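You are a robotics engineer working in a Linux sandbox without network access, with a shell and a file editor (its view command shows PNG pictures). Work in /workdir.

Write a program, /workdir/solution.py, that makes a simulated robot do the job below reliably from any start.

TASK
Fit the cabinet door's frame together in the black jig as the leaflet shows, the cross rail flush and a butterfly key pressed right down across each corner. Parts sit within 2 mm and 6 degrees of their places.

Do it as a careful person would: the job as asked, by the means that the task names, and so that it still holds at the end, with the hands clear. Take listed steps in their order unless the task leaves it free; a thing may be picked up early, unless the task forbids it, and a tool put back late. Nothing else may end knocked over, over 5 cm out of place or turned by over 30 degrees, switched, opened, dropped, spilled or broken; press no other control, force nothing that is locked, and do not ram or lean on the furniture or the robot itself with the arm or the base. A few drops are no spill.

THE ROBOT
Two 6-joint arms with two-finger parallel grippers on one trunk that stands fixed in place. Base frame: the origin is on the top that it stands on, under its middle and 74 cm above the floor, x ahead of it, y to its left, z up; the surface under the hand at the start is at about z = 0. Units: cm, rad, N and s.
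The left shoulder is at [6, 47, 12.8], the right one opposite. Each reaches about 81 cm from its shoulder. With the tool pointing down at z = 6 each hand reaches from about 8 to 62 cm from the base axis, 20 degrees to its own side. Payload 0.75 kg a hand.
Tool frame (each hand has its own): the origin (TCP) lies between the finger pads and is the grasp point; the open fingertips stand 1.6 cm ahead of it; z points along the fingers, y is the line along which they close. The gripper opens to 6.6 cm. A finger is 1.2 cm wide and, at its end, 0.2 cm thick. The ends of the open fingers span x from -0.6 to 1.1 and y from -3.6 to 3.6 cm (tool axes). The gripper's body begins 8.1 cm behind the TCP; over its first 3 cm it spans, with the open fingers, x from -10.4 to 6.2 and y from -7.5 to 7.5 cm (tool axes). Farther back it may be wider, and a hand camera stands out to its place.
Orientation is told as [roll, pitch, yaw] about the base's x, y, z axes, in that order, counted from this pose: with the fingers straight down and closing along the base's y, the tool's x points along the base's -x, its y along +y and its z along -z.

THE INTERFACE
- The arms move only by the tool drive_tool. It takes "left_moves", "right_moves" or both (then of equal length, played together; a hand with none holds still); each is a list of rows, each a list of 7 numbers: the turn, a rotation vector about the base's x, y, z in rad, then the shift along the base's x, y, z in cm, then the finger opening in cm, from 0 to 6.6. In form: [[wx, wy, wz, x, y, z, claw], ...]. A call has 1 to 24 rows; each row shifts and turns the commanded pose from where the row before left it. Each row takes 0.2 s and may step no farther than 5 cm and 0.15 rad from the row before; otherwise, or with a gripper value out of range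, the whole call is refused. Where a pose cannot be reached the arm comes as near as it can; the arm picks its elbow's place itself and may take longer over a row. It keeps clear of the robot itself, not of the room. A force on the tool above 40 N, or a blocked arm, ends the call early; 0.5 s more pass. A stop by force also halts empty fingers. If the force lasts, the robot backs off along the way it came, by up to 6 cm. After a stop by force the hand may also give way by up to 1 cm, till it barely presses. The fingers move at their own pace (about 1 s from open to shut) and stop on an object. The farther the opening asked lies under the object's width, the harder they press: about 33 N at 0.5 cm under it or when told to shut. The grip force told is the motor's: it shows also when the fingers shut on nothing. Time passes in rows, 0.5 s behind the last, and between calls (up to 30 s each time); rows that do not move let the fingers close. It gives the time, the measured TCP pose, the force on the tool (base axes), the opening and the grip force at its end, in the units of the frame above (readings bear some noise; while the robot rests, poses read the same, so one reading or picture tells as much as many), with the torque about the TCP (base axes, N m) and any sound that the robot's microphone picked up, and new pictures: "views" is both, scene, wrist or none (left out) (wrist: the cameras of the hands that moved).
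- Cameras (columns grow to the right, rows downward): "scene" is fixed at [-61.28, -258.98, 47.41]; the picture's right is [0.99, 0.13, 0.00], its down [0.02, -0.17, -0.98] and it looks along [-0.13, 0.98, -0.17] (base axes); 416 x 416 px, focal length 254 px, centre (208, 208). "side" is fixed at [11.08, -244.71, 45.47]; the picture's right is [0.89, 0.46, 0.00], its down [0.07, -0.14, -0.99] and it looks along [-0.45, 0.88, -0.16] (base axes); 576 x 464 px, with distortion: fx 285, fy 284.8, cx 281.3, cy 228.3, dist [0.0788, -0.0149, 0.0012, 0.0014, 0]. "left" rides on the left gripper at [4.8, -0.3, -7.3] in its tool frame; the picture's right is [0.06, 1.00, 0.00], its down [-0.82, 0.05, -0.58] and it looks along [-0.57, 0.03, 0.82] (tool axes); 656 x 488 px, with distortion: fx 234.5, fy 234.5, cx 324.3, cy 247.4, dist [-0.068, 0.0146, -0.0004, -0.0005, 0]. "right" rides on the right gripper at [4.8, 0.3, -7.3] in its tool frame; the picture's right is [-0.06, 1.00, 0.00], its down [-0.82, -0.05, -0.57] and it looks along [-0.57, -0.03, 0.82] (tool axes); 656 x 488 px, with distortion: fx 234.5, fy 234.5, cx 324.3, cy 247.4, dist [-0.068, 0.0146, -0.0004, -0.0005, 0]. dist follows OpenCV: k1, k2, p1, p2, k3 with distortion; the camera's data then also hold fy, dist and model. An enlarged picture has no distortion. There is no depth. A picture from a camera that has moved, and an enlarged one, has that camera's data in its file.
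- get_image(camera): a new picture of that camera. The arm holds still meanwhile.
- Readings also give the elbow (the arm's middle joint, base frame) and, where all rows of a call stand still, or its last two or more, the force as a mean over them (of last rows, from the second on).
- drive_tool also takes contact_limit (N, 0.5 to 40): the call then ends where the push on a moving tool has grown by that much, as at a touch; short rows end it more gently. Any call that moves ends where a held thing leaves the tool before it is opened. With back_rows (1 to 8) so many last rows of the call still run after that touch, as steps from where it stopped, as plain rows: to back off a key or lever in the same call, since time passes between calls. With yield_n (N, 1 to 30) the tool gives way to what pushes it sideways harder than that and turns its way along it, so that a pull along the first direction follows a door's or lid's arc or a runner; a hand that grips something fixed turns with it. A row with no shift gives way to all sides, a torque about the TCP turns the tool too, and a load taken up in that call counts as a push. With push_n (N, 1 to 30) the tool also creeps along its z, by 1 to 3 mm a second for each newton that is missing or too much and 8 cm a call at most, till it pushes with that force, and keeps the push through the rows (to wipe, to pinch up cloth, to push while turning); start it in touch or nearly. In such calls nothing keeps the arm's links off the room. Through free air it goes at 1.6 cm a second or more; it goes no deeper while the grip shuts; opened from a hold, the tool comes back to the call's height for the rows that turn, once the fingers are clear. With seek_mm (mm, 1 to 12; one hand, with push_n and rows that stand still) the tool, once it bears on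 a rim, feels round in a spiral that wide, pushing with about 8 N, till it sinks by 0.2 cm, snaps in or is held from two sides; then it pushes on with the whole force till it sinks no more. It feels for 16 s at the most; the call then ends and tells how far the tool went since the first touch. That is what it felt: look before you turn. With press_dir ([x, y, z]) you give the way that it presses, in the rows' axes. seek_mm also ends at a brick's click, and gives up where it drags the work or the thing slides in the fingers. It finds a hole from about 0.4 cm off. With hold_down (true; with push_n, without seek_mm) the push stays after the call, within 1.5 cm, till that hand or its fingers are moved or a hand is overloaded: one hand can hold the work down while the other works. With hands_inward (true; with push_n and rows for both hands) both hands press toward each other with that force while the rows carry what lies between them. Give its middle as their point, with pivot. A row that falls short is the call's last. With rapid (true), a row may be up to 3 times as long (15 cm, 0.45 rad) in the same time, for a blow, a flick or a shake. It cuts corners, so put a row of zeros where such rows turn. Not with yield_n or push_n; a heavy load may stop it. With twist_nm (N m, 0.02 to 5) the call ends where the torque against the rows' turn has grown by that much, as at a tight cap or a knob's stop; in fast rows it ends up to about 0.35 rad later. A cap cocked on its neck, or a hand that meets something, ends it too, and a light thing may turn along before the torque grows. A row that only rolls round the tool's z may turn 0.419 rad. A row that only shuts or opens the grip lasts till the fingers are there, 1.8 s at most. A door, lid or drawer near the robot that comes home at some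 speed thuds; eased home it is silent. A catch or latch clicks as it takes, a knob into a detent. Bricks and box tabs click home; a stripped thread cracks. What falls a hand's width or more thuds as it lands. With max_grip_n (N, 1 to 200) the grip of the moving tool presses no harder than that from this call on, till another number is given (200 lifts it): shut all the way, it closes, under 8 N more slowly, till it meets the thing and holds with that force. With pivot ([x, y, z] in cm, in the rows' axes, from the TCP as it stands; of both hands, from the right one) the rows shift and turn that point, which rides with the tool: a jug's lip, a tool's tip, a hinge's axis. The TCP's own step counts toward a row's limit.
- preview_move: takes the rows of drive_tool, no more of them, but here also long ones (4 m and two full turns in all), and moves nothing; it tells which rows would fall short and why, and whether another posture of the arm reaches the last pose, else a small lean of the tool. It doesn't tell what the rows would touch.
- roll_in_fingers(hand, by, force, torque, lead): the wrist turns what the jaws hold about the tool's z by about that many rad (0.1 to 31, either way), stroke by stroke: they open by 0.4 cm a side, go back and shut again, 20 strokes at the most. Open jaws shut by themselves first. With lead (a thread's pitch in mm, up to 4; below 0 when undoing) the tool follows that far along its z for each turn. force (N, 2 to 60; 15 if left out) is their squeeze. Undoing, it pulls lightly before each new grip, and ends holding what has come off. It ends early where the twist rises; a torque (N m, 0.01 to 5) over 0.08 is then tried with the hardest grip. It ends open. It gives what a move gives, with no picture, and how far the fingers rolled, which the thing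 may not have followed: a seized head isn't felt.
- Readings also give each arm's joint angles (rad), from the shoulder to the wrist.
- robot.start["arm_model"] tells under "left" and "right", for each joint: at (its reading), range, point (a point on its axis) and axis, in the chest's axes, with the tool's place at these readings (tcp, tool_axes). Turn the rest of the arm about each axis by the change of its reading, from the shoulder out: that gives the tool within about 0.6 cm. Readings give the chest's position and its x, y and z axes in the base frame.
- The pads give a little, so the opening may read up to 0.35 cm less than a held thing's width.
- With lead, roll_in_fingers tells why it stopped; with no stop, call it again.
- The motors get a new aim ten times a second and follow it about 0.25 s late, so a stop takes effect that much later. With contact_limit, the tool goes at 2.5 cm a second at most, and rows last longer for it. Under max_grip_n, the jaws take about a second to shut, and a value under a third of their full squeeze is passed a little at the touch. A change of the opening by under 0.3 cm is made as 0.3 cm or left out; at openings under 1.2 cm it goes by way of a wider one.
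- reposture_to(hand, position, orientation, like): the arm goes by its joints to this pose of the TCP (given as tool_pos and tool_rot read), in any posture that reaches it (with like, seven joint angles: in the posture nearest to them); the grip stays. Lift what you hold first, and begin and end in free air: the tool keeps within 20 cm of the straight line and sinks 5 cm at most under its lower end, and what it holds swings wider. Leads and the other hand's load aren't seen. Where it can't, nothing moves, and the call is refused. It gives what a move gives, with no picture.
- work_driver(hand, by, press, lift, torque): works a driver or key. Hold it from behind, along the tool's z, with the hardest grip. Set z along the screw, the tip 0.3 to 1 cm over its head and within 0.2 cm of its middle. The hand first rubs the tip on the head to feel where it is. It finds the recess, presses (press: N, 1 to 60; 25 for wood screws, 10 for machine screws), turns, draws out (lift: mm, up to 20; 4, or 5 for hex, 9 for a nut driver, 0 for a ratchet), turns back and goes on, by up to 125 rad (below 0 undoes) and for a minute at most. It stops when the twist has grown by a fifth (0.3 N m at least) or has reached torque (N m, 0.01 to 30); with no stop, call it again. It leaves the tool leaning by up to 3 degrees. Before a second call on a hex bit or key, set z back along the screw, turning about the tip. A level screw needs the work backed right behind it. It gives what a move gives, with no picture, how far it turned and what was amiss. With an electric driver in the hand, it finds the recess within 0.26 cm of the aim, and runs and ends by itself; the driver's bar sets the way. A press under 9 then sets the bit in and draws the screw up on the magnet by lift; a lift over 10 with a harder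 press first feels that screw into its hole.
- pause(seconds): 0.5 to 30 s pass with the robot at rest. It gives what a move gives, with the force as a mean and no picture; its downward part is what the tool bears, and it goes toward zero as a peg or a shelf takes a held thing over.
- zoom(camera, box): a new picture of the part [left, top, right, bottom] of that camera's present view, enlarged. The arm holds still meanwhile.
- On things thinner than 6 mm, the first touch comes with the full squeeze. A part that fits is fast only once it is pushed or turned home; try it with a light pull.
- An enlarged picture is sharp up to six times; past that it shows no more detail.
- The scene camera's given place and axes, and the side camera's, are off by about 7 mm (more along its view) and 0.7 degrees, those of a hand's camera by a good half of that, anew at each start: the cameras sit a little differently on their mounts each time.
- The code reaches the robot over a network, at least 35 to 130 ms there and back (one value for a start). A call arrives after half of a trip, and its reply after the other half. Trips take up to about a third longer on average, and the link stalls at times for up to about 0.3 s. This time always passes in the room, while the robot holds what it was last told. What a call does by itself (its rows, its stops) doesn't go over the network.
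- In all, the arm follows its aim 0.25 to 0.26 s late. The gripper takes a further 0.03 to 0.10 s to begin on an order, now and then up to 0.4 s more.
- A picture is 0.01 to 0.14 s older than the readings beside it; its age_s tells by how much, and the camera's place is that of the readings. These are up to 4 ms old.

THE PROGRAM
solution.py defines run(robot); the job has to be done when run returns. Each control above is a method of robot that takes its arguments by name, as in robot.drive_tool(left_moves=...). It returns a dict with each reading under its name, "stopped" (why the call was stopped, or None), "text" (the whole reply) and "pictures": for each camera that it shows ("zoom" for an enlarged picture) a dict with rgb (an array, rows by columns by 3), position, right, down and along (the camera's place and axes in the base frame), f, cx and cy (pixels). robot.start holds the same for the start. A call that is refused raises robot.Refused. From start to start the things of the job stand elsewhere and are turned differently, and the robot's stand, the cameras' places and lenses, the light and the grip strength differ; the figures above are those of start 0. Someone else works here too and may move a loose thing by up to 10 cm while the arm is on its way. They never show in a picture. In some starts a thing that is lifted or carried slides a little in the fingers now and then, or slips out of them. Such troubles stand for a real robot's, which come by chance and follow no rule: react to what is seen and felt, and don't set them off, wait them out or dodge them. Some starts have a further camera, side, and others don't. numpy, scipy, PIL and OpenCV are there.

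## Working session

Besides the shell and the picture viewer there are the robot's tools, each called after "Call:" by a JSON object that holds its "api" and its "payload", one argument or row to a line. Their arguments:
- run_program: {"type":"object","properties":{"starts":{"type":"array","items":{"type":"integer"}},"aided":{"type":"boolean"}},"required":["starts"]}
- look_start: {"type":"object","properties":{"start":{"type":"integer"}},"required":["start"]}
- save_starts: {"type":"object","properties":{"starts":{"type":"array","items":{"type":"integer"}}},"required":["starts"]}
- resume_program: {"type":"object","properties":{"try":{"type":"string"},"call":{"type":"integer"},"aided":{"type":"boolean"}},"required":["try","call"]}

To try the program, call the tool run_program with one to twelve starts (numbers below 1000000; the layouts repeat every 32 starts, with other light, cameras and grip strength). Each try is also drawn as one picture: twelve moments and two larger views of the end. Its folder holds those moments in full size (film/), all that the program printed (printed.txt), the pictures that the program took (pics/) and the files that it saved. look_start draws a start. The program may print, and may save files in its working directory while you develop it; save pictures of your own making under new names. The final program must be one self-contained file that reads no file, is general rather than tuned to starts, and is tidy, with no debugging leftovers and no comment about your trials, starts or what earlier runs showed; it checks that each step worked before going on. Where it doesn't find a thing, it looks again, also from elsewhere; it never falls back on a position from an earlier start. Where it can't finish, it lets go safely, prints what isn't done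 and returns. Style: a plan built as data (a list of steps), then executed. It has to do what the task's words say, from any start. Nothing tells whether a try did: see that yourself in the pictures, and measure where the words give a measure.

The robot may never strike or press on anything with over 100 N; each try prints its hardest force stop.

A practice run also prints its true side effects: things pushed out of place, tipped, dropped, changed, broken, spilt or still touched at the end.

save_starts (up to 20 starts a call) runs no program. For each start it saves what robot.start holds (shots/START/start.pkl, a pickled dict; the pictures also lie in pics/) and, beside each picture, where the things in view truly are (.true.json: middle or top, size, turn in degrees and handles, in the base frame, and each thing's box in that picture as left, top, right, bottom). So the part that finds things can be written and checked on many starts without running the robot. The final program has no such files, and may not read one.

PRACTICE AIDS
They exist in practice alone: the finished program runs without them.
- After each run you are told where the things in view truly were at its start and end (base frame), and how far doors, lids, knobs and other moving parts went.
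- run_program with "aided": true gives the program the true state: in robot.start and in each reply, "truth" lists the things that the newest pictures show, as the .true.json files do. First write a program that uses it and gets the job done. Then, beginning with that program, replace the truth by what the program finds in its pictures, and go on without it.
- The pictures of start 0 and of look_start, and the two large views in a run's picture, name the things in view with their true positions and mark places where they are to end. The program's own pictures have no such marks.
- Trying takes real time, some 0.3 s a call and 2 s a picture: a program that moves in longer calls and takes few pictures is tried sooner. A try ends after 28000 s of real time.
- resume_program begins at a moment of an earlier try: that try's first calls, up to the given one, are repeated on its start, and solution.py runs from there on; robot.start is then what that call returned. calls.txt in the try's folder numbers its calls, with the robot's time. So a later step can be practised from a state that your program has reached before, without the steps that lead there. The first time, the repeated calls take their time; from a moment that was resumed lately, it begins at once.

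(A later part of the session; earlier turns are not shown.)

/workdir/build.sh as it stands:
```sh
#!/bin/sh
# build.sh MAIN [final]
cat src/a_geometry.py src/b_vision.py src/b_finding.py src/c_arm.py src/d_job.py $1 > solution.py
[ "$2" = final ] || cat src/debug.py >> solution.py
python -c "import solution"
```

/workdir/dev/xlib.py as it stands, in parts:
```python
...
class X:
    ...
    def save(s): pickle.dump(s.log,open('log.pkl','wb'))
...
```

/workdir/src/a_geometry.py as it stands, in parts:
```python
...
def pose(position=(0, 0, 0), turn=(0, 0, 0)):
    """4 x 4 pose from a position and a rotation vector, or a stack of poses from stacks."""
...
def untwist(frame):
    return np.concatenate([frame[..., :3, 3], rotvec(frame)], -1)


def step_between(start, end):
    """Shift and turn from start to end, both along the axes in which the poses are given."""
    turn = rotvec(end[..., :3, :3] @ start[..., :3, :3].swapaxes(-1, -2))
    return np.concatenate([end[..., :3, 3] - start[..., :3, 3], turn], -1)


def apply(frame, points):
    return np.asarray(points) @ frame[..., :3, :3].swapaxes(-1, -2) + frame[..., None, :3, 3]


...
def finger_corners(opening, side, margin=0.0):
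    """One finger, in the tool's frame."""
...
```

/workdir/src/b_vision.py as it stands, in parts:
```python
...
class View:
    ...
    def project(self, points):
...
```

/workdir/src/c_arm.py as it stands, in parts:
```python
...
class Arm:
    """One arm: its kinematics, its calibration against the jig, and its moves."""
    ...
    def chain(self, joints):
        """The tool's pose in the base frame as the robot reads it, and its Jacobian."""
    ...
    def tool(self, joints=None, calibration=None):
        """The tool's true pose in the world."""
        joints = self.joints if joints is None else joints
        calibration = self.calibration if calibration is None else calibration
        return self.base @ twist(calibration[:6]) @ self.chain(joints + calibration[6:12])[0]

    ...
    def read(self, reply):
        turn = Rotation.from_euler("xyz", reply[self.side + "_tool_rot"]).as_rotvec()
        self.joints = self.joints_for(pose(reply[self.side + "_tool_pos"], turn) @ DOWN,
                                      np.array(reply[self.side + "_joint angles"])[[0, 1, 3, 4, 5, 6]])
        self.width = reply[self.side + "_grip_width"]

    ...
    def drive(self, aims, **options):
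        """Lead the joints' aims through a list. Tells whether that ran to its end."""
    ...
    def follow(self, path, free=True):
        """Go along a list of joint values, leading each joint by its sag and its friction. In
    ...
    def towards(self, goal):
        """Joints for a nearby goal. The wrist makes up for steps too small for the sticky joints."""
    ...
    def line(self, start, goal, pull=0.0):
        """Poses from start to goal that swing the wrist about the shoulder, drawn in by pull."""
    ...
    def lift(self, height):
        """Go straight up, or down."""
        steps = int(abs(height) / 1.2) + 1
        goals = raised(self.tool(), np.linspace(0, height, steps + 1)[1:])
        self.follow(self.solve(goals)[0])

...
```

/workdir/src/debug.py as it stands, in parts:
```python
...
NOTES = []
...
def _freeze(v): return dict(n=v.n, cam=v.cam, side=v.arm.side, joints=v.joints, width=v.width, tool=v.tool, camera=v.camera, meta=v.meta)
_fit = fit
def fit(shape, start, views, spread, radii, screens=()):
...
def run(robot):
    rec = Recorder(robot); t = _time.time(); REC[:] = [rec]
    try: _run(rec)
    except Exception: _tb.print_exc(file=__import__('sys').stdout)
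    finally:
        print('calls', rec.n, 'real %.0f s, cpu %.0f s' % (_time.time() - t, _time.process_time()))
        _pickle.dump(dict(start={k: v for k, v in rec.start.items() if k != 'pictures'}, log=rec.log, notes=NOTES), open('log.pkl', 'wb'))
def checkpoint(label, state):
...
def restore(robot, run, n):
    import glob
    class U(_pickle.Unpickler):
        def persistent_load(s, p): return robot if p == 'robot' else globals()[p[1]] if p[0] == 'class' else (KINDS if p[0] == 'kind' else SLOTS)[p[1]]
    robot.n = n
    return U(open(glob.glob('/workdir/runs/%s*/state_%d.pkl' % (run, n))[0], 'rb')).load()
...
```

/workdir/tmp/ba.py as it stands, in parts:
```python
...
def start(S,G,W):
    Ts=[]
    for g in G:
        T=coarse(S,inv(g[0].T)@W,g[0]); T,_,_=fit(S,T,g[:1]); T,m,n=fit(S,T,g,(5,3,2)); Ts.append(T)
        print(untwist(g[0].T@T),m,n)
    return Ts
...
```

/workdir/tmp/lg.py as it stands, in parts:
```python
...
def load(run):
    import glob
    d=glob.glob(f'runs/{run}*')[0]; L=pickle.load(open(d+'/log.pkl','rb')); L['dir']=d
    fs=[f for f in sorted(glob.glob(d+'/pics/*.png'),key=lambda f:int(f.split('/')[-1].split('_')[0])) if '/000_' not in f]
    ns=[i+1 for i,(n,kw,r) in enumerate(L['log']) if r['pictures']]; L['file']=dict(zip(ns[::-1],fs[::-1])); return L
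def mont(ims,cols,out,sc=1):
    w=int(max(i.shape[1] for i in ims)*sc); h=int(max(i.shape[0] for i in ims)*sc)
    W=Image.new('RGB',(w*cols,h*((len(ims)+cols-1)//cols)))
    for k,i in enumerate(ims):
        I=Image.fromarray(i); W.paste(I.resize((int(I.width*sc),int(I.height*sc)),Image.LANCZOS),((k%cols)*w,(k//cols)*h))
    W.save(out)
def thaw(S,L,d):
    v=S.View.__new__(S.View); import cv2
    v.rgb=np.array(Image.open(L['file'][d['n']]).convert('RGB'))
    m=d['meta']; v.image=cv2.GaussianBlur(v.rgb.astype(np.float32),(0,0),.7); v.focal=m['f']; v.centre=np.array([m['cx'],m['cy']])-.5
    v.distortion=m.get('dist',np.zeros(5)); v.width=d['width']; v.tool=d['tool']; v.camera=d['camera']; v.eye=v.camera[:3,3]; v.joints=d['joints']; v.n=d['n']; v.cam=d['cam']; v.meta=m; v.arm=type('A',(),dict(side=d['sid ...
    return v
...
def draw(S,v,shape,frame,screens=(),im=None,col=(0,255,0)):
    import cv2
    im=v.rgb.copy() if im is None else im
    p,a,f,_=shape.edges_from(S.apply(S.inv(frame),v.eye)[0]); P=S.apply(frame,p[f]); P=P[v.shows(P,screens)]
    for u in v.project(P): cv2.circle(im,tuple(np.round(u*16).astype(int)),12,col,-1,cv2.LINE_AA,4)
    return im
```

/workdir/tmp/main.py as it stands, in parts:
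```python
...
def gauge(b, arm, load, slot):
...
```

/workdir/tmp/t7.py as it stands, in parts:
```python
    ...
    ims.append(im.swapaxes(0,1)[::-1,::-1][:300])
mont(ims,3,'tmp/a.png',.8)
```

Call:
{"api": "run_program", "payload": {
  "starts": [0],
  "aided": true
}}

```text
start 0: the program ran to its end; ended at 136 s after 81 calls; force stops 0; side effects: door rail is still touched; picture: runs/017_start0/film.png
truly, at the start (base frame, cm): long maple rail middle [34.6, 17.5, 0.9], turned 175.0 degrees; long maple rail middle [37.6, 25.2, 0.9], turned 1.0 degrees; short maple side middle [28.0, -26.0, 0.9], turned -5.0 degrees; short maple side middle [39.4, -33.7, 0.9], turned 172.0 degrees; walnut cross rail middle [28.7, 37.5, 0.9], turned 178.0 degrees; walnut butterfly key middle [25.3, -38.2, 1.0], turned 110.0 degrees; walnut butterfly key middle [22.2, -44.6, 1.0], turned 51.0 degrees; walnut butterfly key middle [35.6, -47.4, 1.0], turned 120.0 degrees; walnut butterfly key middle [43.2, -39.6, 1.0], turned 5.0 degrees; cabinet door leaflet middle [62.0, -3.3, 13.3], turned -89.0 degrees
truly, at the end (base frame, cm): long maple rail middle [34.6, 17.5, 0.9], turned 175.0 degrees; long maple rail middle [43.6, -4.9, 6.5], turned 90.0 degrees; short maple side middle [28.0, -26.0, 0.9], turned -5.0 degrees; short maple side middle [39.4, -33.7, 0.9], turned 172.0 degrees; walnut cross rail middle [28.7, 37.5, 0.9], turned 178.0 degrees; walnut butterfly key middle [25.3, -38.2, 1.0], turned 110.0 degrees; walnut butterfly key middle [22.2, -44.6, 1.0], turned 51.0 degrees; walnut butterfly key middle [35.6, -47.4, 1.0], turned 120.0 degrees; walnut butterfly key middle [43.2, -39.6, 1.0], turned 5.0 degrees; cabinet door leaflet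 middle [62.0, -3.3, 13.3], turned -89.0 degrees; maple guide bar middle [29.5, -87.0, 0.9], turned 0.0 degrees
spot 0.88 [34.2   -4.6    1.2    0.     0.     0.105]
found 9 tall 2
== checkpoint surveyed call 67
left 1.9645972299109271 [2.807 0.    2.038 0.    0.3   0.   ]
pre long rail 0.95 239 [ 0.098  0.048 -0.207  0.001 -0.002  0.001]
at grasp [-0.017 -0.014 -0.071  0.001 -0.    -0.   ]
width 3.93
width 3.93
held 0.92 178 [ 0.018  0.078  0.087 -0.002 -0.002  0.001]
jig 0.0 0 [0. 0. 0. 0. 0. 0.]
held 0.9 178 [ 0.014  0.017 -0.009 -0.     0.001  0.001]
jig 0.99 69 [-0.081  0.058 -0.064 -0.002 -0.001  0.003]
== checkpoint hover call 81
calls 81 real 63 s, cpu 8 s
```

```bash
cd /workdir; python - <<'E'
p='src/debug.py'; s=open(p).read()
s=s.replace("    _fit = fit","")
open(p,'w').write(s)
E
cat > tmp/ov.py <<'E'
"""ov.py RUN first_call last_call [scale] [cols]: pictures with fits drawn"""
import sys; sys.path[:0]=['tmp']
from lg import *; import solution as S, cv2
L=load(sys.argv[1]); a,b=int(sys.argv[2]),int(sys.argv[3]); sc=float(sys.argv[4]) if len(sys.argv)>4 else 1; cols=int(sys.argv[5]) if len(sys.argv)>5 else 3
F={}
for n in L['notes']:
    if n[0]=='fit':
        for d in n[3]:
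            if a<=d['n']<=b: F.setdefault(d['n'],[d,{}])[1][n[1],tuple((n[7][:2,3]/4).round())]=n
ims=[]
for k in sorted(L['file']):
    if not a<=k<=b: continue
    if k not in F: im=np.array(Image.open(L['file'][k]).convert('RGB')); txt=''
    else:
        d,fs=F[k]; v=thaw(S,L,d); im=v.rgb.copy(); txt=''
        for (name,_),n in fs.items():
            sh=getattr(S,name); sh=getattr(sh,'shape',sh)
            im=draw(S,v,sh,n[7],n[6],im,(0,255,0) if n[8]>.65 else (255,0,0)); txt+=' %s%.2f'%(name[0],n[8])
        for sd in (1,-1):
            for u in v.project(S.apply(v.tool,S.finger_corners(v.width,sd)[:4])): cv2.circle(im,tuple(u.round().astype(int)),1,(255,0,255),-1)
    im=cv2.resize(im,None,fx=656/max(im.shape[1],im.shape[0]*656/488),fy=656/max(im.shape[1],im.shape[0]*656/488),interpolation=cv2.INTER_AREA)
    cv2.putText(im,str(k)+txt,(5,22),0,.7,(255,255,0),2); ims.append(im)
mont(ims,min(cols,len(ims)),'tmp/a.png',sc)
E
python - <<'E'
p='/workdir/tmp/lg.py'; s=open(p).read()
s=s.replace("ns=[i+1 for i,(n,kw,r) in enumerate(L['log']) if r['pictures']]","ns=[i+1+L.get('first',0) for i,(n,kw,r) in enumerate(L['log']) if r['pictures']]")
open(p,'w').write(s)
p='/workdir/src/debug.py'; s=open(p).read()
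s=s.replace("log=rec.log, notes=NOTES)","log=rec.log, notes=NOTES, first=rec.n - len(rec.log))")
open(p,'w').write(s)
E
python tmp/ov.py 017 68 81 1.0 3
```

```text
(no output)
```

View /workdir/tmp/a.png

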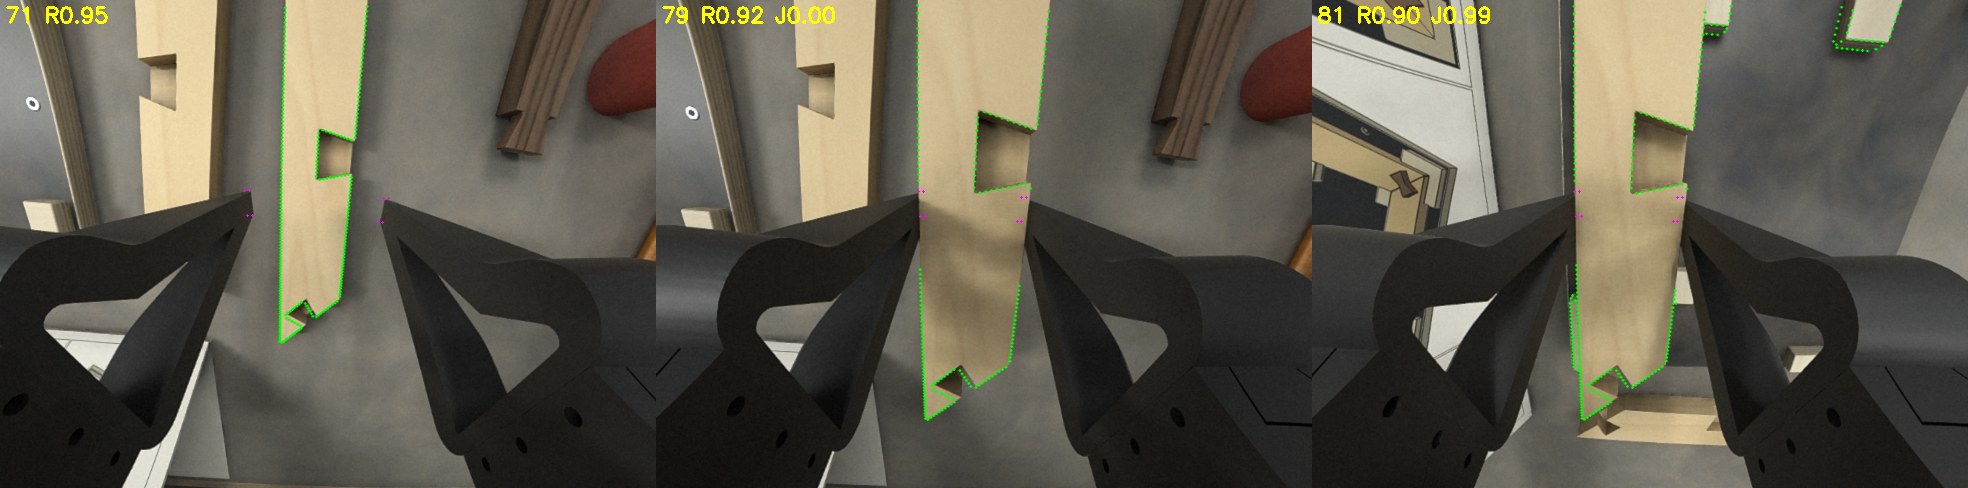

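```bash
cd /workdir; cp tmp/main.py tmp/main0.py; sed -i '/^def run/,$d' tmp/main0.py; cat tmp/main0.py - > tmp/main.py <<'E'
def run(robot):
    b, arm, load, move, jig = restore(robot, '017', 81)
    slot = jig @ move.goal
    def show(tag):
        p = untwist(inv(slot) @ arm.tool() @ load.frame)
        f = robot.log[-1][2].get(arm.side + '_contact_force')
        print(tag, (p[:3] * 10).round(1), (p[3:] * 1000).round(0), 'lag', ((arm.aim - arm.sag - arm.joints) * 1000).round(0), f)
    def goal(x, y, z): return slot @ pose((x, y, z)) @ inv(load.frame)
    for rep, (x, y) in enumerate([(0, 0), (0, .15), (0, -.15)]):
        for z in (2.2, 1.5, 1.5, 1.5):
            arm.follow(arm.towards(goal(x, y, z))[None]); show('free')
        for z in (1.2, .9, .6, .3, 0, -.2):
            zz = max(z, (inv(slot) @ arm.tool() @ load.frame)[2, 3] - .5)
            arm.follow(arm.towards(goal(x, y, zz))[None], free=False); show('z %.1f' % z)
        if rep:
            for k in range(4):
                zz = (inv(slot) @ arm.tool() @ load.frame)[2, 3] - .5
                arm.follow(arm.towards(goal(x, -y * k, zz))[None], free=False); show('slide')
        gauge(b, arm, load, None)
        arm.lift(1.5)
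E
./build.sh tmp/main.py
```

```text
(no output)
```

Call:
{"api": "resume_program", "payload": {
  "try": "017_start0",
  "call": 81,
  "aided": true
}}

```text
start 0: the program ran to its end; ended at 176 s after 44 calls; force stops 0; side effects: door rail is still touched; picture: runs/018_start0/film.png
truly, at the start (base frame, cm): long maple rail middle [34.6, 17.5, 0.9], turned 175.0 degrees; long maple rail middle [37.6, 25.2, 0.9], turned 1.0 degrees; short maple side middle [28.0, -26.0, 0.9], turned -5.0 degrees; short maple side middle [39.4, -33.7, 0.9], turned 172.0 degrees; walnut cross rail middle [28.7, 37.5, 0.9], turned 178.0 degrees; walnut butterfly key middle [25.3, -38.2, 1.0], turned 110.0 degrees; walnut butterfly key middle [22.2, -44.6, 1.0], turned 51.0 degrees; walnut butterfly key middle [35.6, -47.4, 1.0], turned 120.0 degrees; walnut butterfly key middle [43.2, -39.6, 1.0], turned 5.0 degrees; cabinet door leaflet middle [62.0, -3.3, 13.3], turned -89.0 degrees
truly, at the end (base frame, cm): long maple rail middle [34.6, 17.5, 0.9], turned 175.0 degrees; long maple rail middle [43.4, -5.0, 4.1], turned 90.0 degrees; short maple side middle [28.0, -26.0, 0.9], turned -5.0 degrees; short maple side middle [39.4, -33.7, 0.9], turned 172.0 degrees; walnut cross rail middle [28.7, 37.5, 0.9], turned 178.0 degrees; walnut butterfly key middle [25.3, -38.2, 1.0], turned 110.0 degrees; walnut butterfly key middle [22.2, -44.6, 1.0], turned 51.0 degrees; walnut butterfly key middle [35.6, -47.4, 1.0], turned 120.0 degrees; walnut butterfly key middle [43.2, -39.6, 1.0], turned 5.0 degrees; cabinet door leaflet middle [62.0, -3.3, 13.3], turned -89.0 degrees; maple guide bar middle [29.5, -87.0, 0.9], turned 0.0 degrees
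 18.5] [-2.  3. -1.] lag [ 1. -1. -1. -1. -2.  0.] [-1.3, 2.7, -4.0]
free [-0.8  0.6 18.1] [-2.  4.  2.] lag [-1.  0.  8.  2. -2. -3.] [8.3, -9.3, -0.4]
z 1.2 [-0.7  1.7 14.7] [3. 5. 2.] lag [ 0. -1.  8. -4. -2. -4.] [9.4, -10.2, 0.7]
z 0.9 [-0.7  1.7  9.9] [0. 5. 6.] lag [-1. 14. -2. -1.  8. -8.] [4.7, -5.5, 0.5]
z 0.6 [-0.6  1.3  9. ] [0. 5. 8.] lag [  0.  17.  -1.  -5.  -0. -10.] [-7.5, 8.9, 0.4]
z 0.3 [-1.2  0.5  6.7] [-7. 11.  1.] lag [ 1. 20. -4. -4. 12.  0.] [4.2, -4.0, 1.4]
z 0.0 [-0.9  0.5  6.2] [-7.  9.  1.] lag [ -0.  21. -10.  -0.   8.   1.] [-10.8, 12.1, -1.3]
z -0.2 [-0.8  0.6  5.9] [-5.  6. -0.] lag [ 0. 16. -0.  1. -1. -0.] [-11.8, 13.3, -1.5]
slide [-1.   0.7  3.6] [-0.  3. -2.] lag [ 0. 14. -1. -8. -3.  4.] [-11.6, 14.2, -1.4]
slide [-2.6  0.2  2.1] [-1.  9. -2.] lag [-7. 17. -6. -6.  2. -1.] [4.2, -5.6, 2.5]
slide [-2.7  0.2  2.1] [-1.  9. -2.] lag [ -9.  24. -15.  -6.   6.  -2.] [-9.5, 9.2, 0.5]
slide [-2.7  0.1  2.1] [ 2.  8. -1.] lag [-11.  27. -20.  -7.   7.  -5.] [-16.2, 14.6, 0.4]
held 0.91 179 [ 0.004 -0.005 -0.003 -0.003 -0.003  0.   ]
jig 0.94 68 [-0.077  0.099 -0.07   0.     0.001  0.003]
free [ 0.1 -0.1 21.2] [ 3. -1.  1.] lag [  0. -10.  -9.  -4.   2.   3.] [7.1, -6.0, -4.3]
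free [ 1.2 -0.9 13.2] [-3. -4.  2.] lag [-0. 14. -1. -1.  2. -3.] [6.6, -8.0, 0.1]
free [ 0.7 -2.  16.7] [-8. -4.  1.] lag [-0. 14. -7.  3.  2. -1.] [-10.2, 11.4, -2.1]
free [ 0.  -2.2 18.9] [-10.  -0.  -0.] lag [ 0. 14. -5.  2.  1. -1.] [-8.0, 8.0, -1.5]
z 1.2 [-1.1 -1.9 16.3] [-4.  2.  1.] lag [ 0. 12.  5. -2. -1. -0.] [-8.9, 9.0, -0.6]
z 0.9 [-1.  -1.8 16.1] [-4.  2.  1.] lag [-0.  1. 16. -3. -9. -4.] [-10.1, 12.0, -2.2]
z 0.6 [-0.1 -2.  11.2] [-3. -5.  0.] lag [-0.  6. 14.  1. -7. -4.] [-12.3, 13.7, -1.6]
z 0.3 [-1.3 -2.7 11. ] [-7.  3.  2.] lag [ 0.  3. 17.  0. -7. -6.] [7.4, -6.9, 3.2]
z 0.0 [-1.4 -2.7 11. ] [-7.  3.  2.] lag [-0. -0. 18.  0. -7. -6.] [-6.7, 7.1, -0.5]
z -0.2 [-1.4 -2.7 11. ] [-7.  3.  2.] lag [ 0.  0. 18. -0. -7. -6.] [-6.8, 6.6, -1.5]
slide [-1.4 -2.9 10.9] [-9.  5.  5.] lag [ -0. -12.  23.   8.  -6.  -9.] [13.7, -13.5, 1.2]
slide [-1.8 -0.3 11.3] [-4. 14. -2.] lag [ 0. -8. 13.  1.  1.  1.] [7.9, -7.8, -1.1]
slide [-1.3  1.3  8.5] [-6.  6. -2.] lag [  5. -11.  13.  -2.   1.   6.] [12.3, -12.3, -0.6]
slide [-1.2  0.9  7.2] [-8.  5.  1.] lag [  6. -16.  25.   3.  -7.   2.] [13.1, -12.2, 0.3]
held 0.92 179 [ 0.023 -0.006 -0.03   0.001 -0.016  0.002]
jig 0.94 66 [-0.049  0.101 -0.033 -0.001  0.002  0.003]
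calls 125 real 27 s, cpu 1 s
```

```bash
cd /workdir; head -24 runs/018_start0/printed.txt; python tmp/ov.py 018 82 125 1.0 3
```

```text
free [ 2.   0.6 13.7] [  7. -11.   5.] lag [  4. -16.   7.   3.  -1.  -4.] [13.7, -14.1, -1.1]
free [ 1.1  0.6 14.3] [ 5. -8.  1.] lag [ -1. -12.  11.   4.  -7.  -4.] [-5.3, 5.9, -2.8]
free [-0.8  0.9 12.5] [ 5.  3. -5.] lag [  1. -13.   7.  -1.  -0.   0.] [1.9, -3.2, -1.9]
free [-0.3 -0.2 12.6] [-1.  0. -1.] lag [ -1. -12.  -2.  -1.   3.   3.] [8.4, -9.3, -3.3]
z 1.2 [ 0.7  0.6 12.7] [ 1. -5. -3.] lag [ -0.   0.  12.   1. -11.   2.] [-7.5, 8.1, -2.0]
z 0.9 [ 0.6  0.6 12.8] [ 1. -3. -4.] lag [  0.   1.  17.   1. -16.   1.] [-8.0, 10.1, -1.7]
z 0.6 [-0.2  0.4  5.4] [-2.  0. -1.] lag [-1. 11. -1.  1.  8.  2.] [5.9, -4.5, 1.8]
z 0.3 [-0.4  0.4  5.4] [-2.  2. -2.] lag [ 0. 15. -2. -5. -1.  4.] [-2.0, 2.1, 1.3]
z 0.0 [-1.  -0.1  4.1] [-8.  2. -1.] lag [-2. 17.  8.  1. -1. -1.] [0.7, -1.6, 2.8]
z -0.2 [-0.7  0.5  1.7] [-6. -1. -2.] lag [-7. 15.  8.  7. -3. -4.] [-4.8, 5.1, 1.9]
held 0.9 178 [ 0.006  0.003 -0.004  0.004 -0.003 -0.   ]
jig 0.97 65 [-0.084  0.085 -0.045 -0.001  0.002  0.003]
free [ 0.7  0.9 20.5] [-1. -4. -3.] lag [  0. -13.  -6.   3.   0.   3.] [2.3, -0.6, -5.4]
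free [ 0.5  2.6 11.5] [ 5. -0.  4.] lag [-1.  2.  1.  0.  3. -3.] [12.5, -13.0, -1.3]
free [-0.3  0.5 18.5] [-2.  3. -1.] lag [ 1. -1. -1. -1. -2.  0.] [-1.3, 2.7, -4.0]
free [-0.8  0.6 18.1] [-2.  4.  2.] lag [-1.  0.  8.  2. -2. -3.] [8.3, -9.3, -0.4]
z 1.2 [-0.7  1.7 14.7] [3. 5. 2.] lag [ 0. -1.  8. -4. -2. -4.] [9.4, -10.2, 0.7]
z 0.9 [-0.7  1.7  9.9] [0. 5. 6.] lag [-1. 14. -2. -1.  8. -8.] [4.7, -5.5, 0.5]
z 0.6 [-0.6  1.3  9. ] [0. 5. 8.] lag [  0.  17.  -1.  -5.  -0. -10.] [-7.5, 8.9, 0.4]
z 0.3 [-1.2  0.5  6.7] [-7. 11.  1.] lag [ 1. 20. -4. -4. 12.  0.] [4.2, -4.0, 1.4]
z 0.0 [-0.9  0.5  6.2] [-7.  9.  1.] lag [ -0.  21. -10.  -0.   8.   1.] [-10.8, 12.1, -1.3]
z -0.2 [-0.8  0.6  5.9] [-5.  6. -0.] lag [ 0. 16. -0.  1. -1. -0.] [-11.8, 13.3, -1.5]
slide [-1.   0.7  3.6] [-0.  3. -2.] lag [ 0. 14. -1. -8. -3.  4.] [-11.6, 14.2, -1.4]
slide [-2.6  0.2  2.1] [-1.  9. -2.] lag [-7. 17. -6. -6.  2. -1.] [4.2, -5.6, 2.5]
```

View /workdir/tmp/a.png

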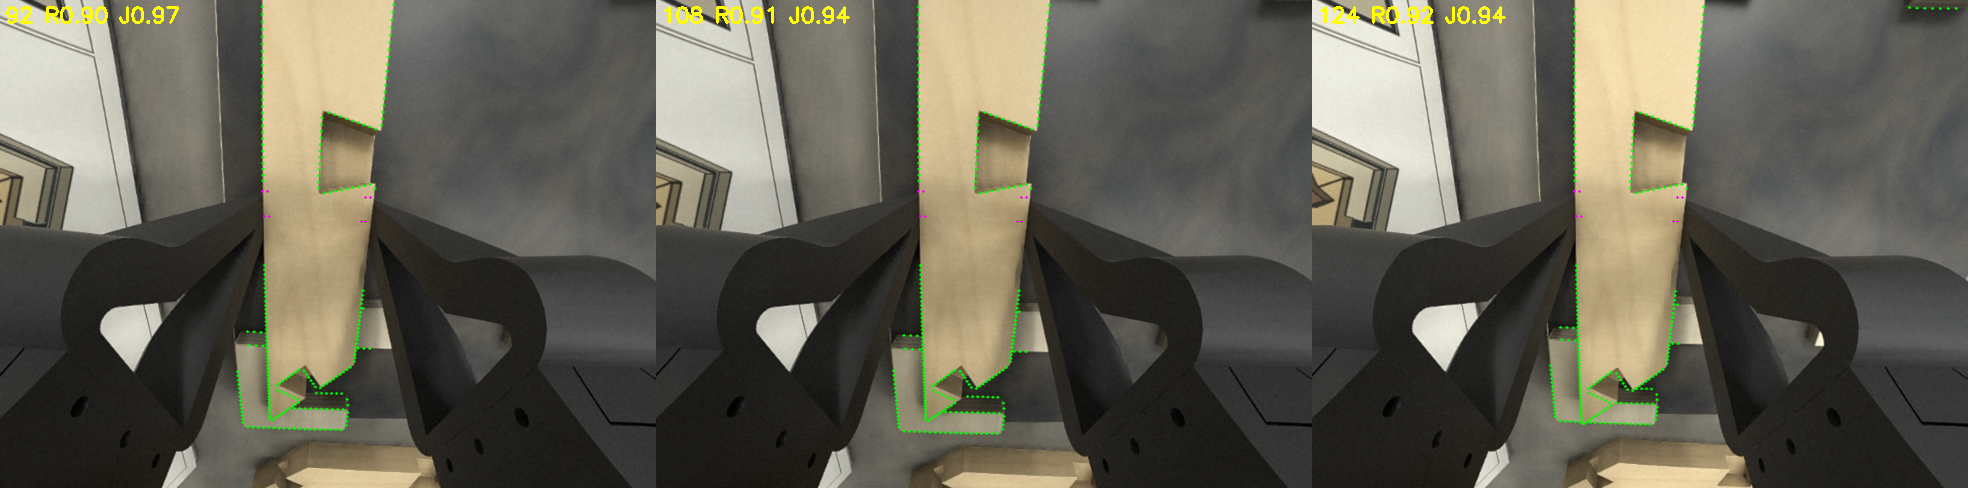

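```bash
cd /workdir; cat tmp/main0.py - > tmp/main.py <<'E'
def run(robot):
    b, arm, load, move, jig = restore(robot, '017', 81)
    D = []
    for j, (amp, st) in enumerate([(.012, .002), (.028, .004), (.028, .004), (.012, .002), (.012, .002), (.012, .002)]):
        a0 = arm.joints + arm.sag; arm.drive([a0, a0]); n = int(round(amp / st))
        for k in [*range(1, n + 1), *range(n - 1, -n - 1, -1), *range(-n + 1, n + 1)]:
            a = a0.copy(); a[j] += k * st * (-1 if j == 1 else 1); arm.drive([a, a]); D.append((j, a, arm.joints, robot.log[-1][2]['left_joint angles']))
    NOTES.append(('id', D))
E
./build.sh tmp/main.py
```

```text
(no output)
```

Call:
{"api": "resume_program", "payload": {
  "try": "017_start0",
  "call": 81
}}

```text
start 0: the program ran to its end; ended at 326 s after 196 calls; force stops 0; side effects: door rail is still touched; picture: runs/019_start0/film.png
truly, at the start (base frame, cm): long maple rail middle [34.6, 17.5, 0.9], turned 175.0 degrees; long maple rail middle [37.6, 25.2, 0.9], turned 1.0 degrees; short maple side middle [28.0, -26.0, 0.9], turned -5.0 degrees; short maple side middle [39.4, -33.7, 0.9], turned 172.0 degrees; walnut cross rail middle [28.7, 37.5, 0.9], turned 178.0 degrees; walnut butterfly key middle [25.3, -38.2, 1.0], turned 110.0 degrees; walnut butterfly key middle [22.2, -44.6, 1.0], turned 51.0 degrees; walnut butterfly key middle [35.6, -47.4, 1.0], turned 120.0 degrees; walnut butterfly key middle [43.2, -39.6, 1.0], turned 5.0 degrees; cabinet door leaflet middle [62.0, -3.3, 13.3], turned -89.0 degrees
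truly, at the end (base frame, cm): long maple rail middle [34.6, 17.5, 0.9], turned 175.0 degrees; long maple rail middle [43.1, -4.9, 3.6], turned 90.0 degrees; short maple side middle [28.0, -26.0, 0.9], turned -5.0 degrees; short maple side middle [39.4, -33.7, 0.9], turned 172.0 degrees; walnut cross rail middle [28.7, 37.5, 0.9], turned 178.0 degrees; walnut butterfly key middle [25.3, -38.2, 1.0], turned 110.0 degrees; walnut butterfly key middle [22.2, -44.6, 1.0], turned 51.0 degrees; walnut butterfly key middle [35.6, -47.4, 1.0], turned 120.0 degrees; walnut butterfly key middle [43.2, -39.6, 1.0], turned 5.0 degrees; cabinet door leaflet middle [62.0, -3.3, 13.3], turned -89.0 degrees; maple guide bar middle [29.5, -87.0, 0.9], turned 0.0 degrees
calls 277 real 96 s, cpu 1 s
```

```bash
cd /workdir; cat > tmp/t8.py <<'E'
import sys; sys.path[:0]=['tmp']
from lg import *; import cv2
L=load(sys.argv[1]); D=[n for n in L['notes'] if n[0]=='id'][0][1]
J=np.array([d[0] for d in D]); A=np.array([d[1] for d in D]); Q=np.array([d[2] for d in D])
im=np.full((6*200,1600,3),255,np.uint8)
for j in range(6):
    c=A[0,j]; k=2500 if j in(1,2) else 5000
    c=(A[:,j].mean()+Q[:,j].mean())/2
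    for g in range(-40,41,5): cv2.line(im,(0,int(j*200+100-g*k/1000)),(1600,int(j*200+100-g*k/1000)),(230,230,230),1) if abs(g*k/1000)<100 else 0
    for X,col in ((A,(255,0,0)),(Q,(0,0,255))):
        p=np.c_[np.arange(len(X))*8+10,j*200+100-(X[:,j]-c)*k].astype(np.int32); cv2.polylines(im,[p],False,col,1,cv2.LINE_AA)
        for u in p: cv2.circle(im,tuple(u),2,col,-1)
    cv2.line(im,(0,j*200),(1600,j*200),(0,0,0),1)
Image.fromarray(im).save('tmp/a.png')
print(Q[0])
E
python tmp/t8.py 019
```

```text
[0.823 0.923 0.621 0.268 1.407 2.458]
```

View /workdir/tmp/a.png

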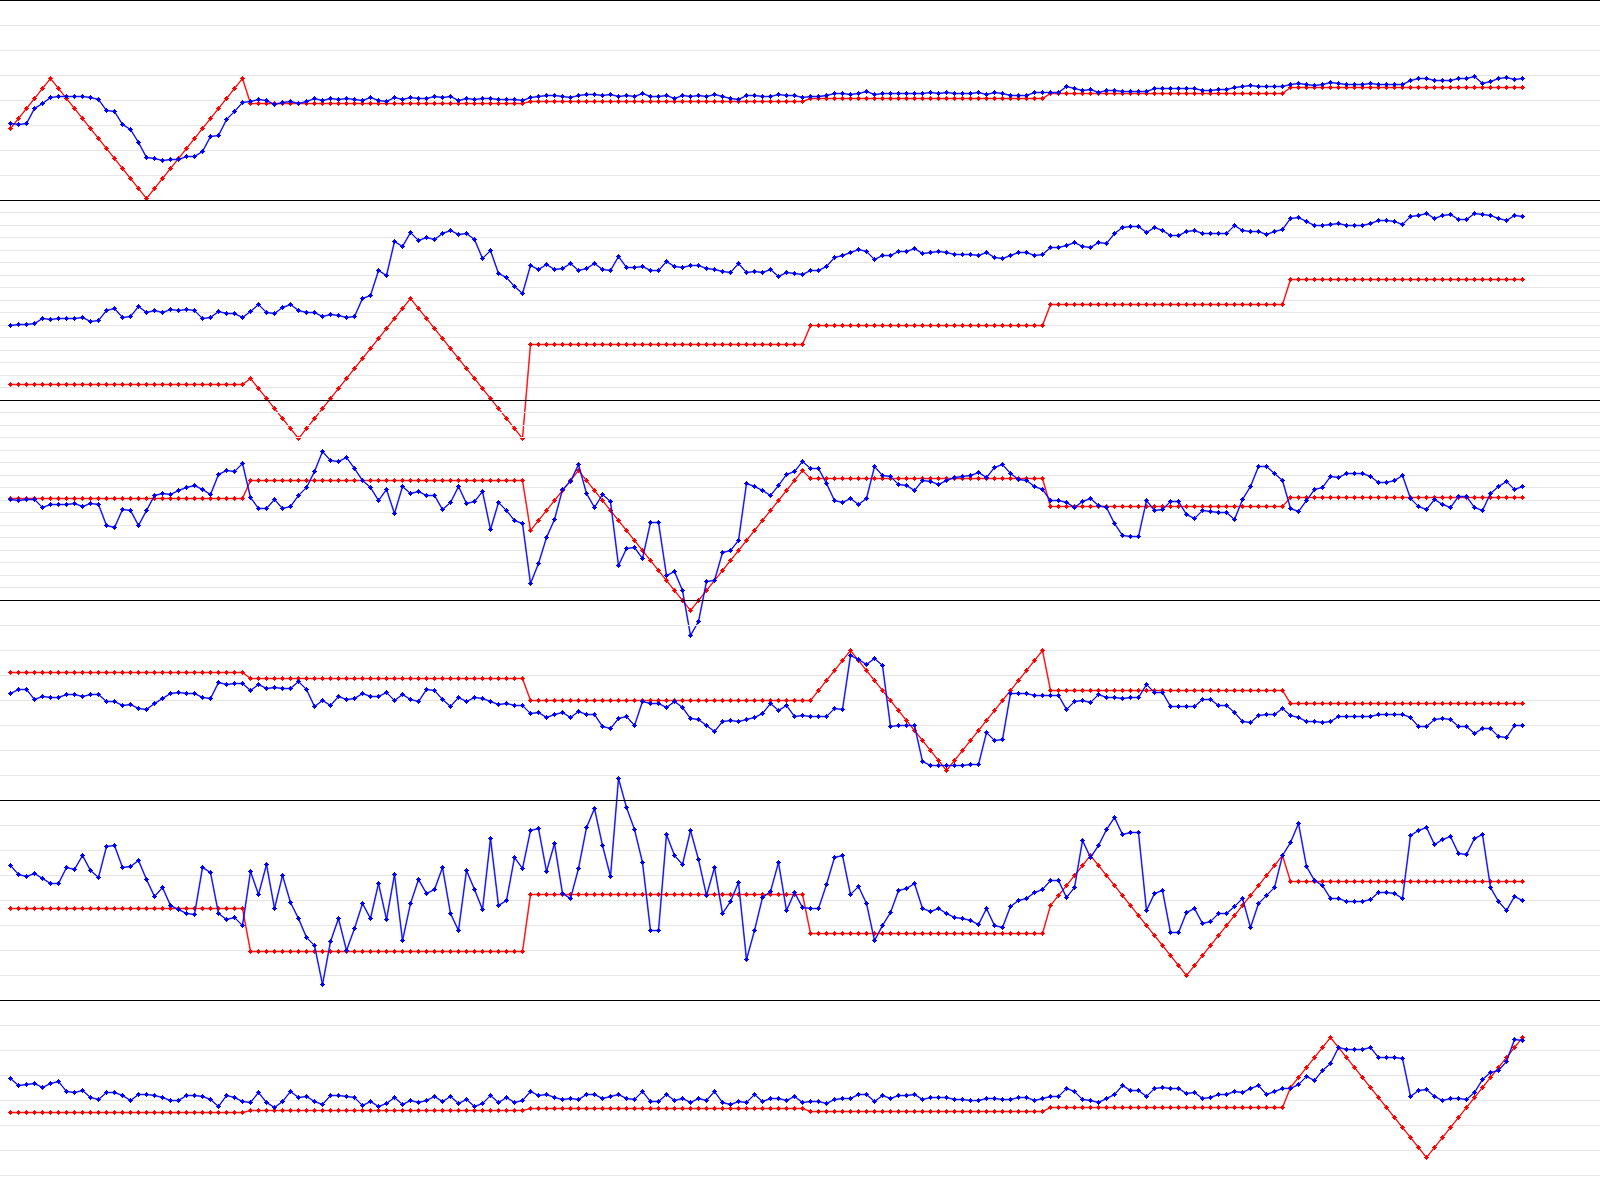

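```bash
cd /workdir; cat > tmp/t9.py <<'E'
import sys; sys.path[:0]=['tmp']
from lg import *; import cv2, solution as S
L=load('019'); D=[n for n in L['notes'] if n[0]=='id'][0][1]
R=type('R',(),dict(start=pickle.load(open('shots/0/start.pkl','rb')))); arm=S.Arm(R,'left')
rep=[r for _,_,r in L['log']]; out=[]; k=0
for d in D:
    while rep[k]['left_joint angles'] is not d[3]: k+=1
    r=rep[k]; T,Jc=arm.chain(d[2]); w=np.r_[np.array(r['left_contact_force'])/100,r['left_torque']]
    out.append(Jc.T@w)
tau=np.array(out); A=np.array([d[1] for d in D]); Q=np.array([d[2] for d in D]); JJ=np.array([d[0] for d in D])
print(np.abs(np.array([d[3] for d in D])[:,[0,1,3,4,5,6]]-Q).max(0))
im=np.full((6*200,1600,3),255,np.uint8)
for j in range(6):
    c=np.polyfit((A-Q)[:,j],tau[:,j],1); print(j,c,tau[:,j].std(),(tau[:,j]-np.polyval(c,(A-Q)[:,j])).std(), tau[:,j].min(),tau[:,j].max())
    for X,col in (((A-Q)[:,j],(255,0,0)),(-tau[:,j],(0,0,255))):
        X=(X-X.mean())/X.std()*35
        p=np.c_[np.arange(len(X))*8+10,j*200+100-X].astype(np.int32); cv2.polylines(im,[p],False,col,1,cv2.LINE_AA)
        for u in p: cv2.circle(im,tuple(u),2,col,-1)
    cv2.line(im,(0,j*200),(1600,j*200),(0,0,0),1)
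Image.fromarray(im).save('tmp/a.png')
print(rep[5]['text'])
E
python tmp/t9.py
```

```text
[0.002 0.004 0.007 0.002 0.005 0.002]
0 [-58.175   0.042] 0.6132212107080001 0.6013927937843996 -1.4322600000000012 1.5587199999999997
1 [-10.59   0.57] 1.4703313257963826 1.4682755595038033 -2.889822357043337 3.717940763368313
2 [50.55   0.925] 2.3495297009482723 2.3194314200882244 -4.09891941518164 4.682153078438823
3 [-3.951 -0.06 ] 0.1464879763612623 0.14625807441899888 -0.4398363711488775 0.2536076399538012
4 [-149.037   -0.156] 2.077831509204008 1.8463595567925624 -4.395192817238698 4.005322792602666
5 [-13.027  -0.038] 0.06121876791807804 0.05265148595011881 -0.15428243349890197 0.16129385530492177
time: 141.5
left_tool_pos: [43.72, -1.68, 7.99]
left_tool_rot: [0.091, 0.316, 1.663]
left_contact_force: [0.2, 0.5, -0.5]
left_torque: [-0.03, 0.07, -0.01]
left_grip_width: 3.93
left_gripper_force: 32.8
left_joint angles: [0.827, 0.925, 0.0, 0.618, 0.267, 1.403, 2.456]
left_elbow: [24.68, 26.7, 26.11]
right_tool_pos: [23.88, -65.74, 31.86]
right_tool_rot: [-0.01, 0.04, -0.78]
right_contact_force: [1.1, -0.5, -0.2]
right_torque: [0.04, -0.09, 0.1]
right_grip_width: 6.6
right_gripper_force: 0.0
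right_joint angles: [-0.799, -0.262, 0.0, 1.546, -0.012, 1.899, -0.024]
right_elbow: [4.59, -45.5, 43.31]
left joints allow a turn about the tool's z of: [5.411, -0.524]
chest position: [0.0, 0.01, 12.82]
chest axes: [[1.0, 0.0, 0.0], [0.0, 1.0, 0.0], [0.0, 0.0, 1.0]]
```

View /workdir/tmp/a.png

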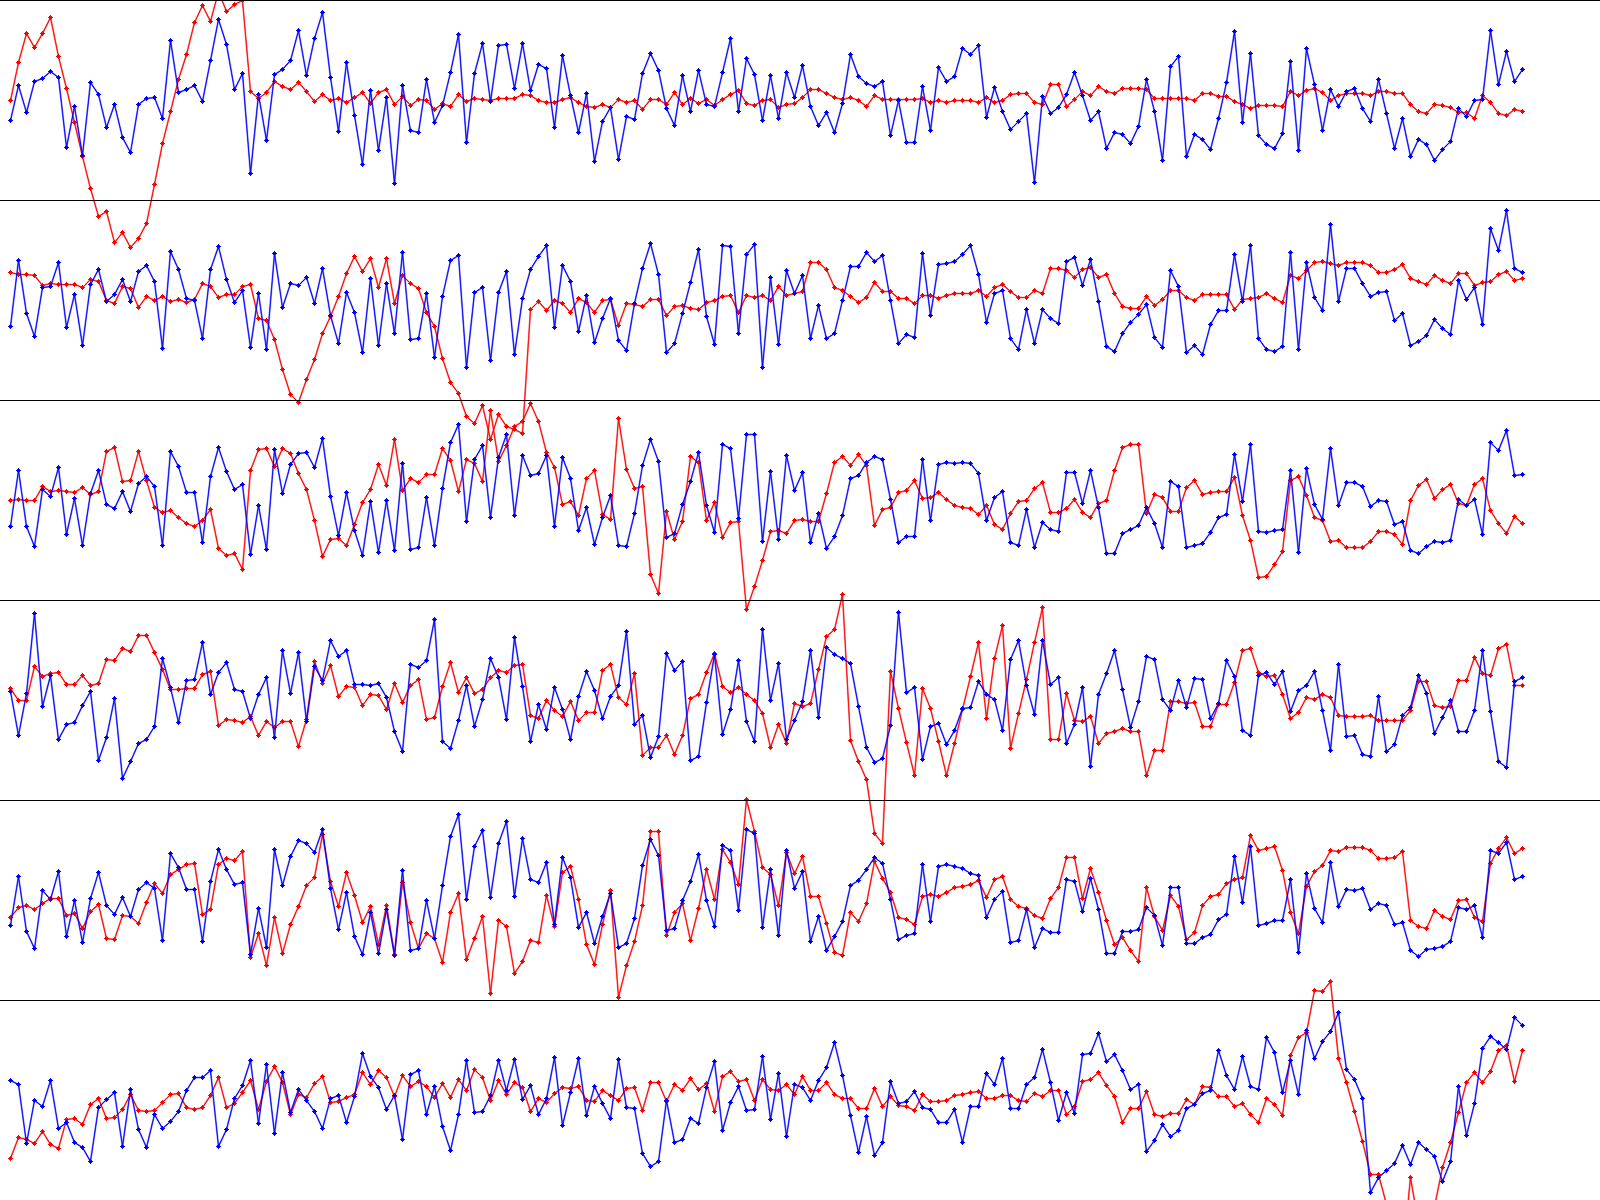

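```bash
cd /workdir; cat > tmp/t8.py <<'E'
import sys; sys.path[:0]=['tmp']
from lg import *; import cv2, solution as S
L=load(sys.argv[1]); D=[n for n in L['notes'] if n[0]=='id'][0][1]
R=type('R',(),dict(start=pickle.load(open('shots/0/start.pkl','rb')))); arm=S.Arm(R,'left')
J=np.array([d[0] for d in D]); A=np.array([d[1] for d in D]); Q=np.array([d[2] for d in D]); P=np.array([d[3] for d in D])[:,[0,1,3,4,5,6]]
print('diff mean',(P-Q).mean(0)*1000,'std',(P-Q).std(0)*1000)
e=S.step_between(arm.chain(P)[0],arm.chain(Q)[0]); print('cart',e.std(0)*[10,10,10,1000,1000,1000])
im=np.full((6*200,1600,3),255,np.uint8)
for j in range(6):
    k=2500 if j in(1,2) else 5000
    c=(A[:,j].mean()+Q[:,j].mean())/2
    for g in range(-40,41,5): cv2.line(im,(0,int(j*200+100-g*k/1000)),(1600,int(j*200+100-g*k/1000)),(230,230,230),1) if abs(g*k/1000)<100 else 0
    for X,col in ((A,(255,0,0)),(Q,(0,0,255)),(P,(0,160,0))):
        p=np.c_[np.arange(len(X))*8+10,j*200+100-(X[:,j]-c)*k].astype(np.int32); cv2.polylines(im,[p],False,col,1,cv2.LINE_AA)
        for u in p: cv2.circle(im,tuple(u),2,col,-1)
    cv2.line(im,(0,j*200),(1600,j*200),(0,0,0),1)
Image.fromarray(im).save('tmp/a.png')
E
python tmp/t8.py 019
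```

```text
diff mean [-0.028 -0.245 -0.046 -0.018  0.224  0.333] std [0.71  1.494 2.659 0.859 1.921 0.834]
cart [0.346 0.284 0.447 1.042 0.97  0.932]
```

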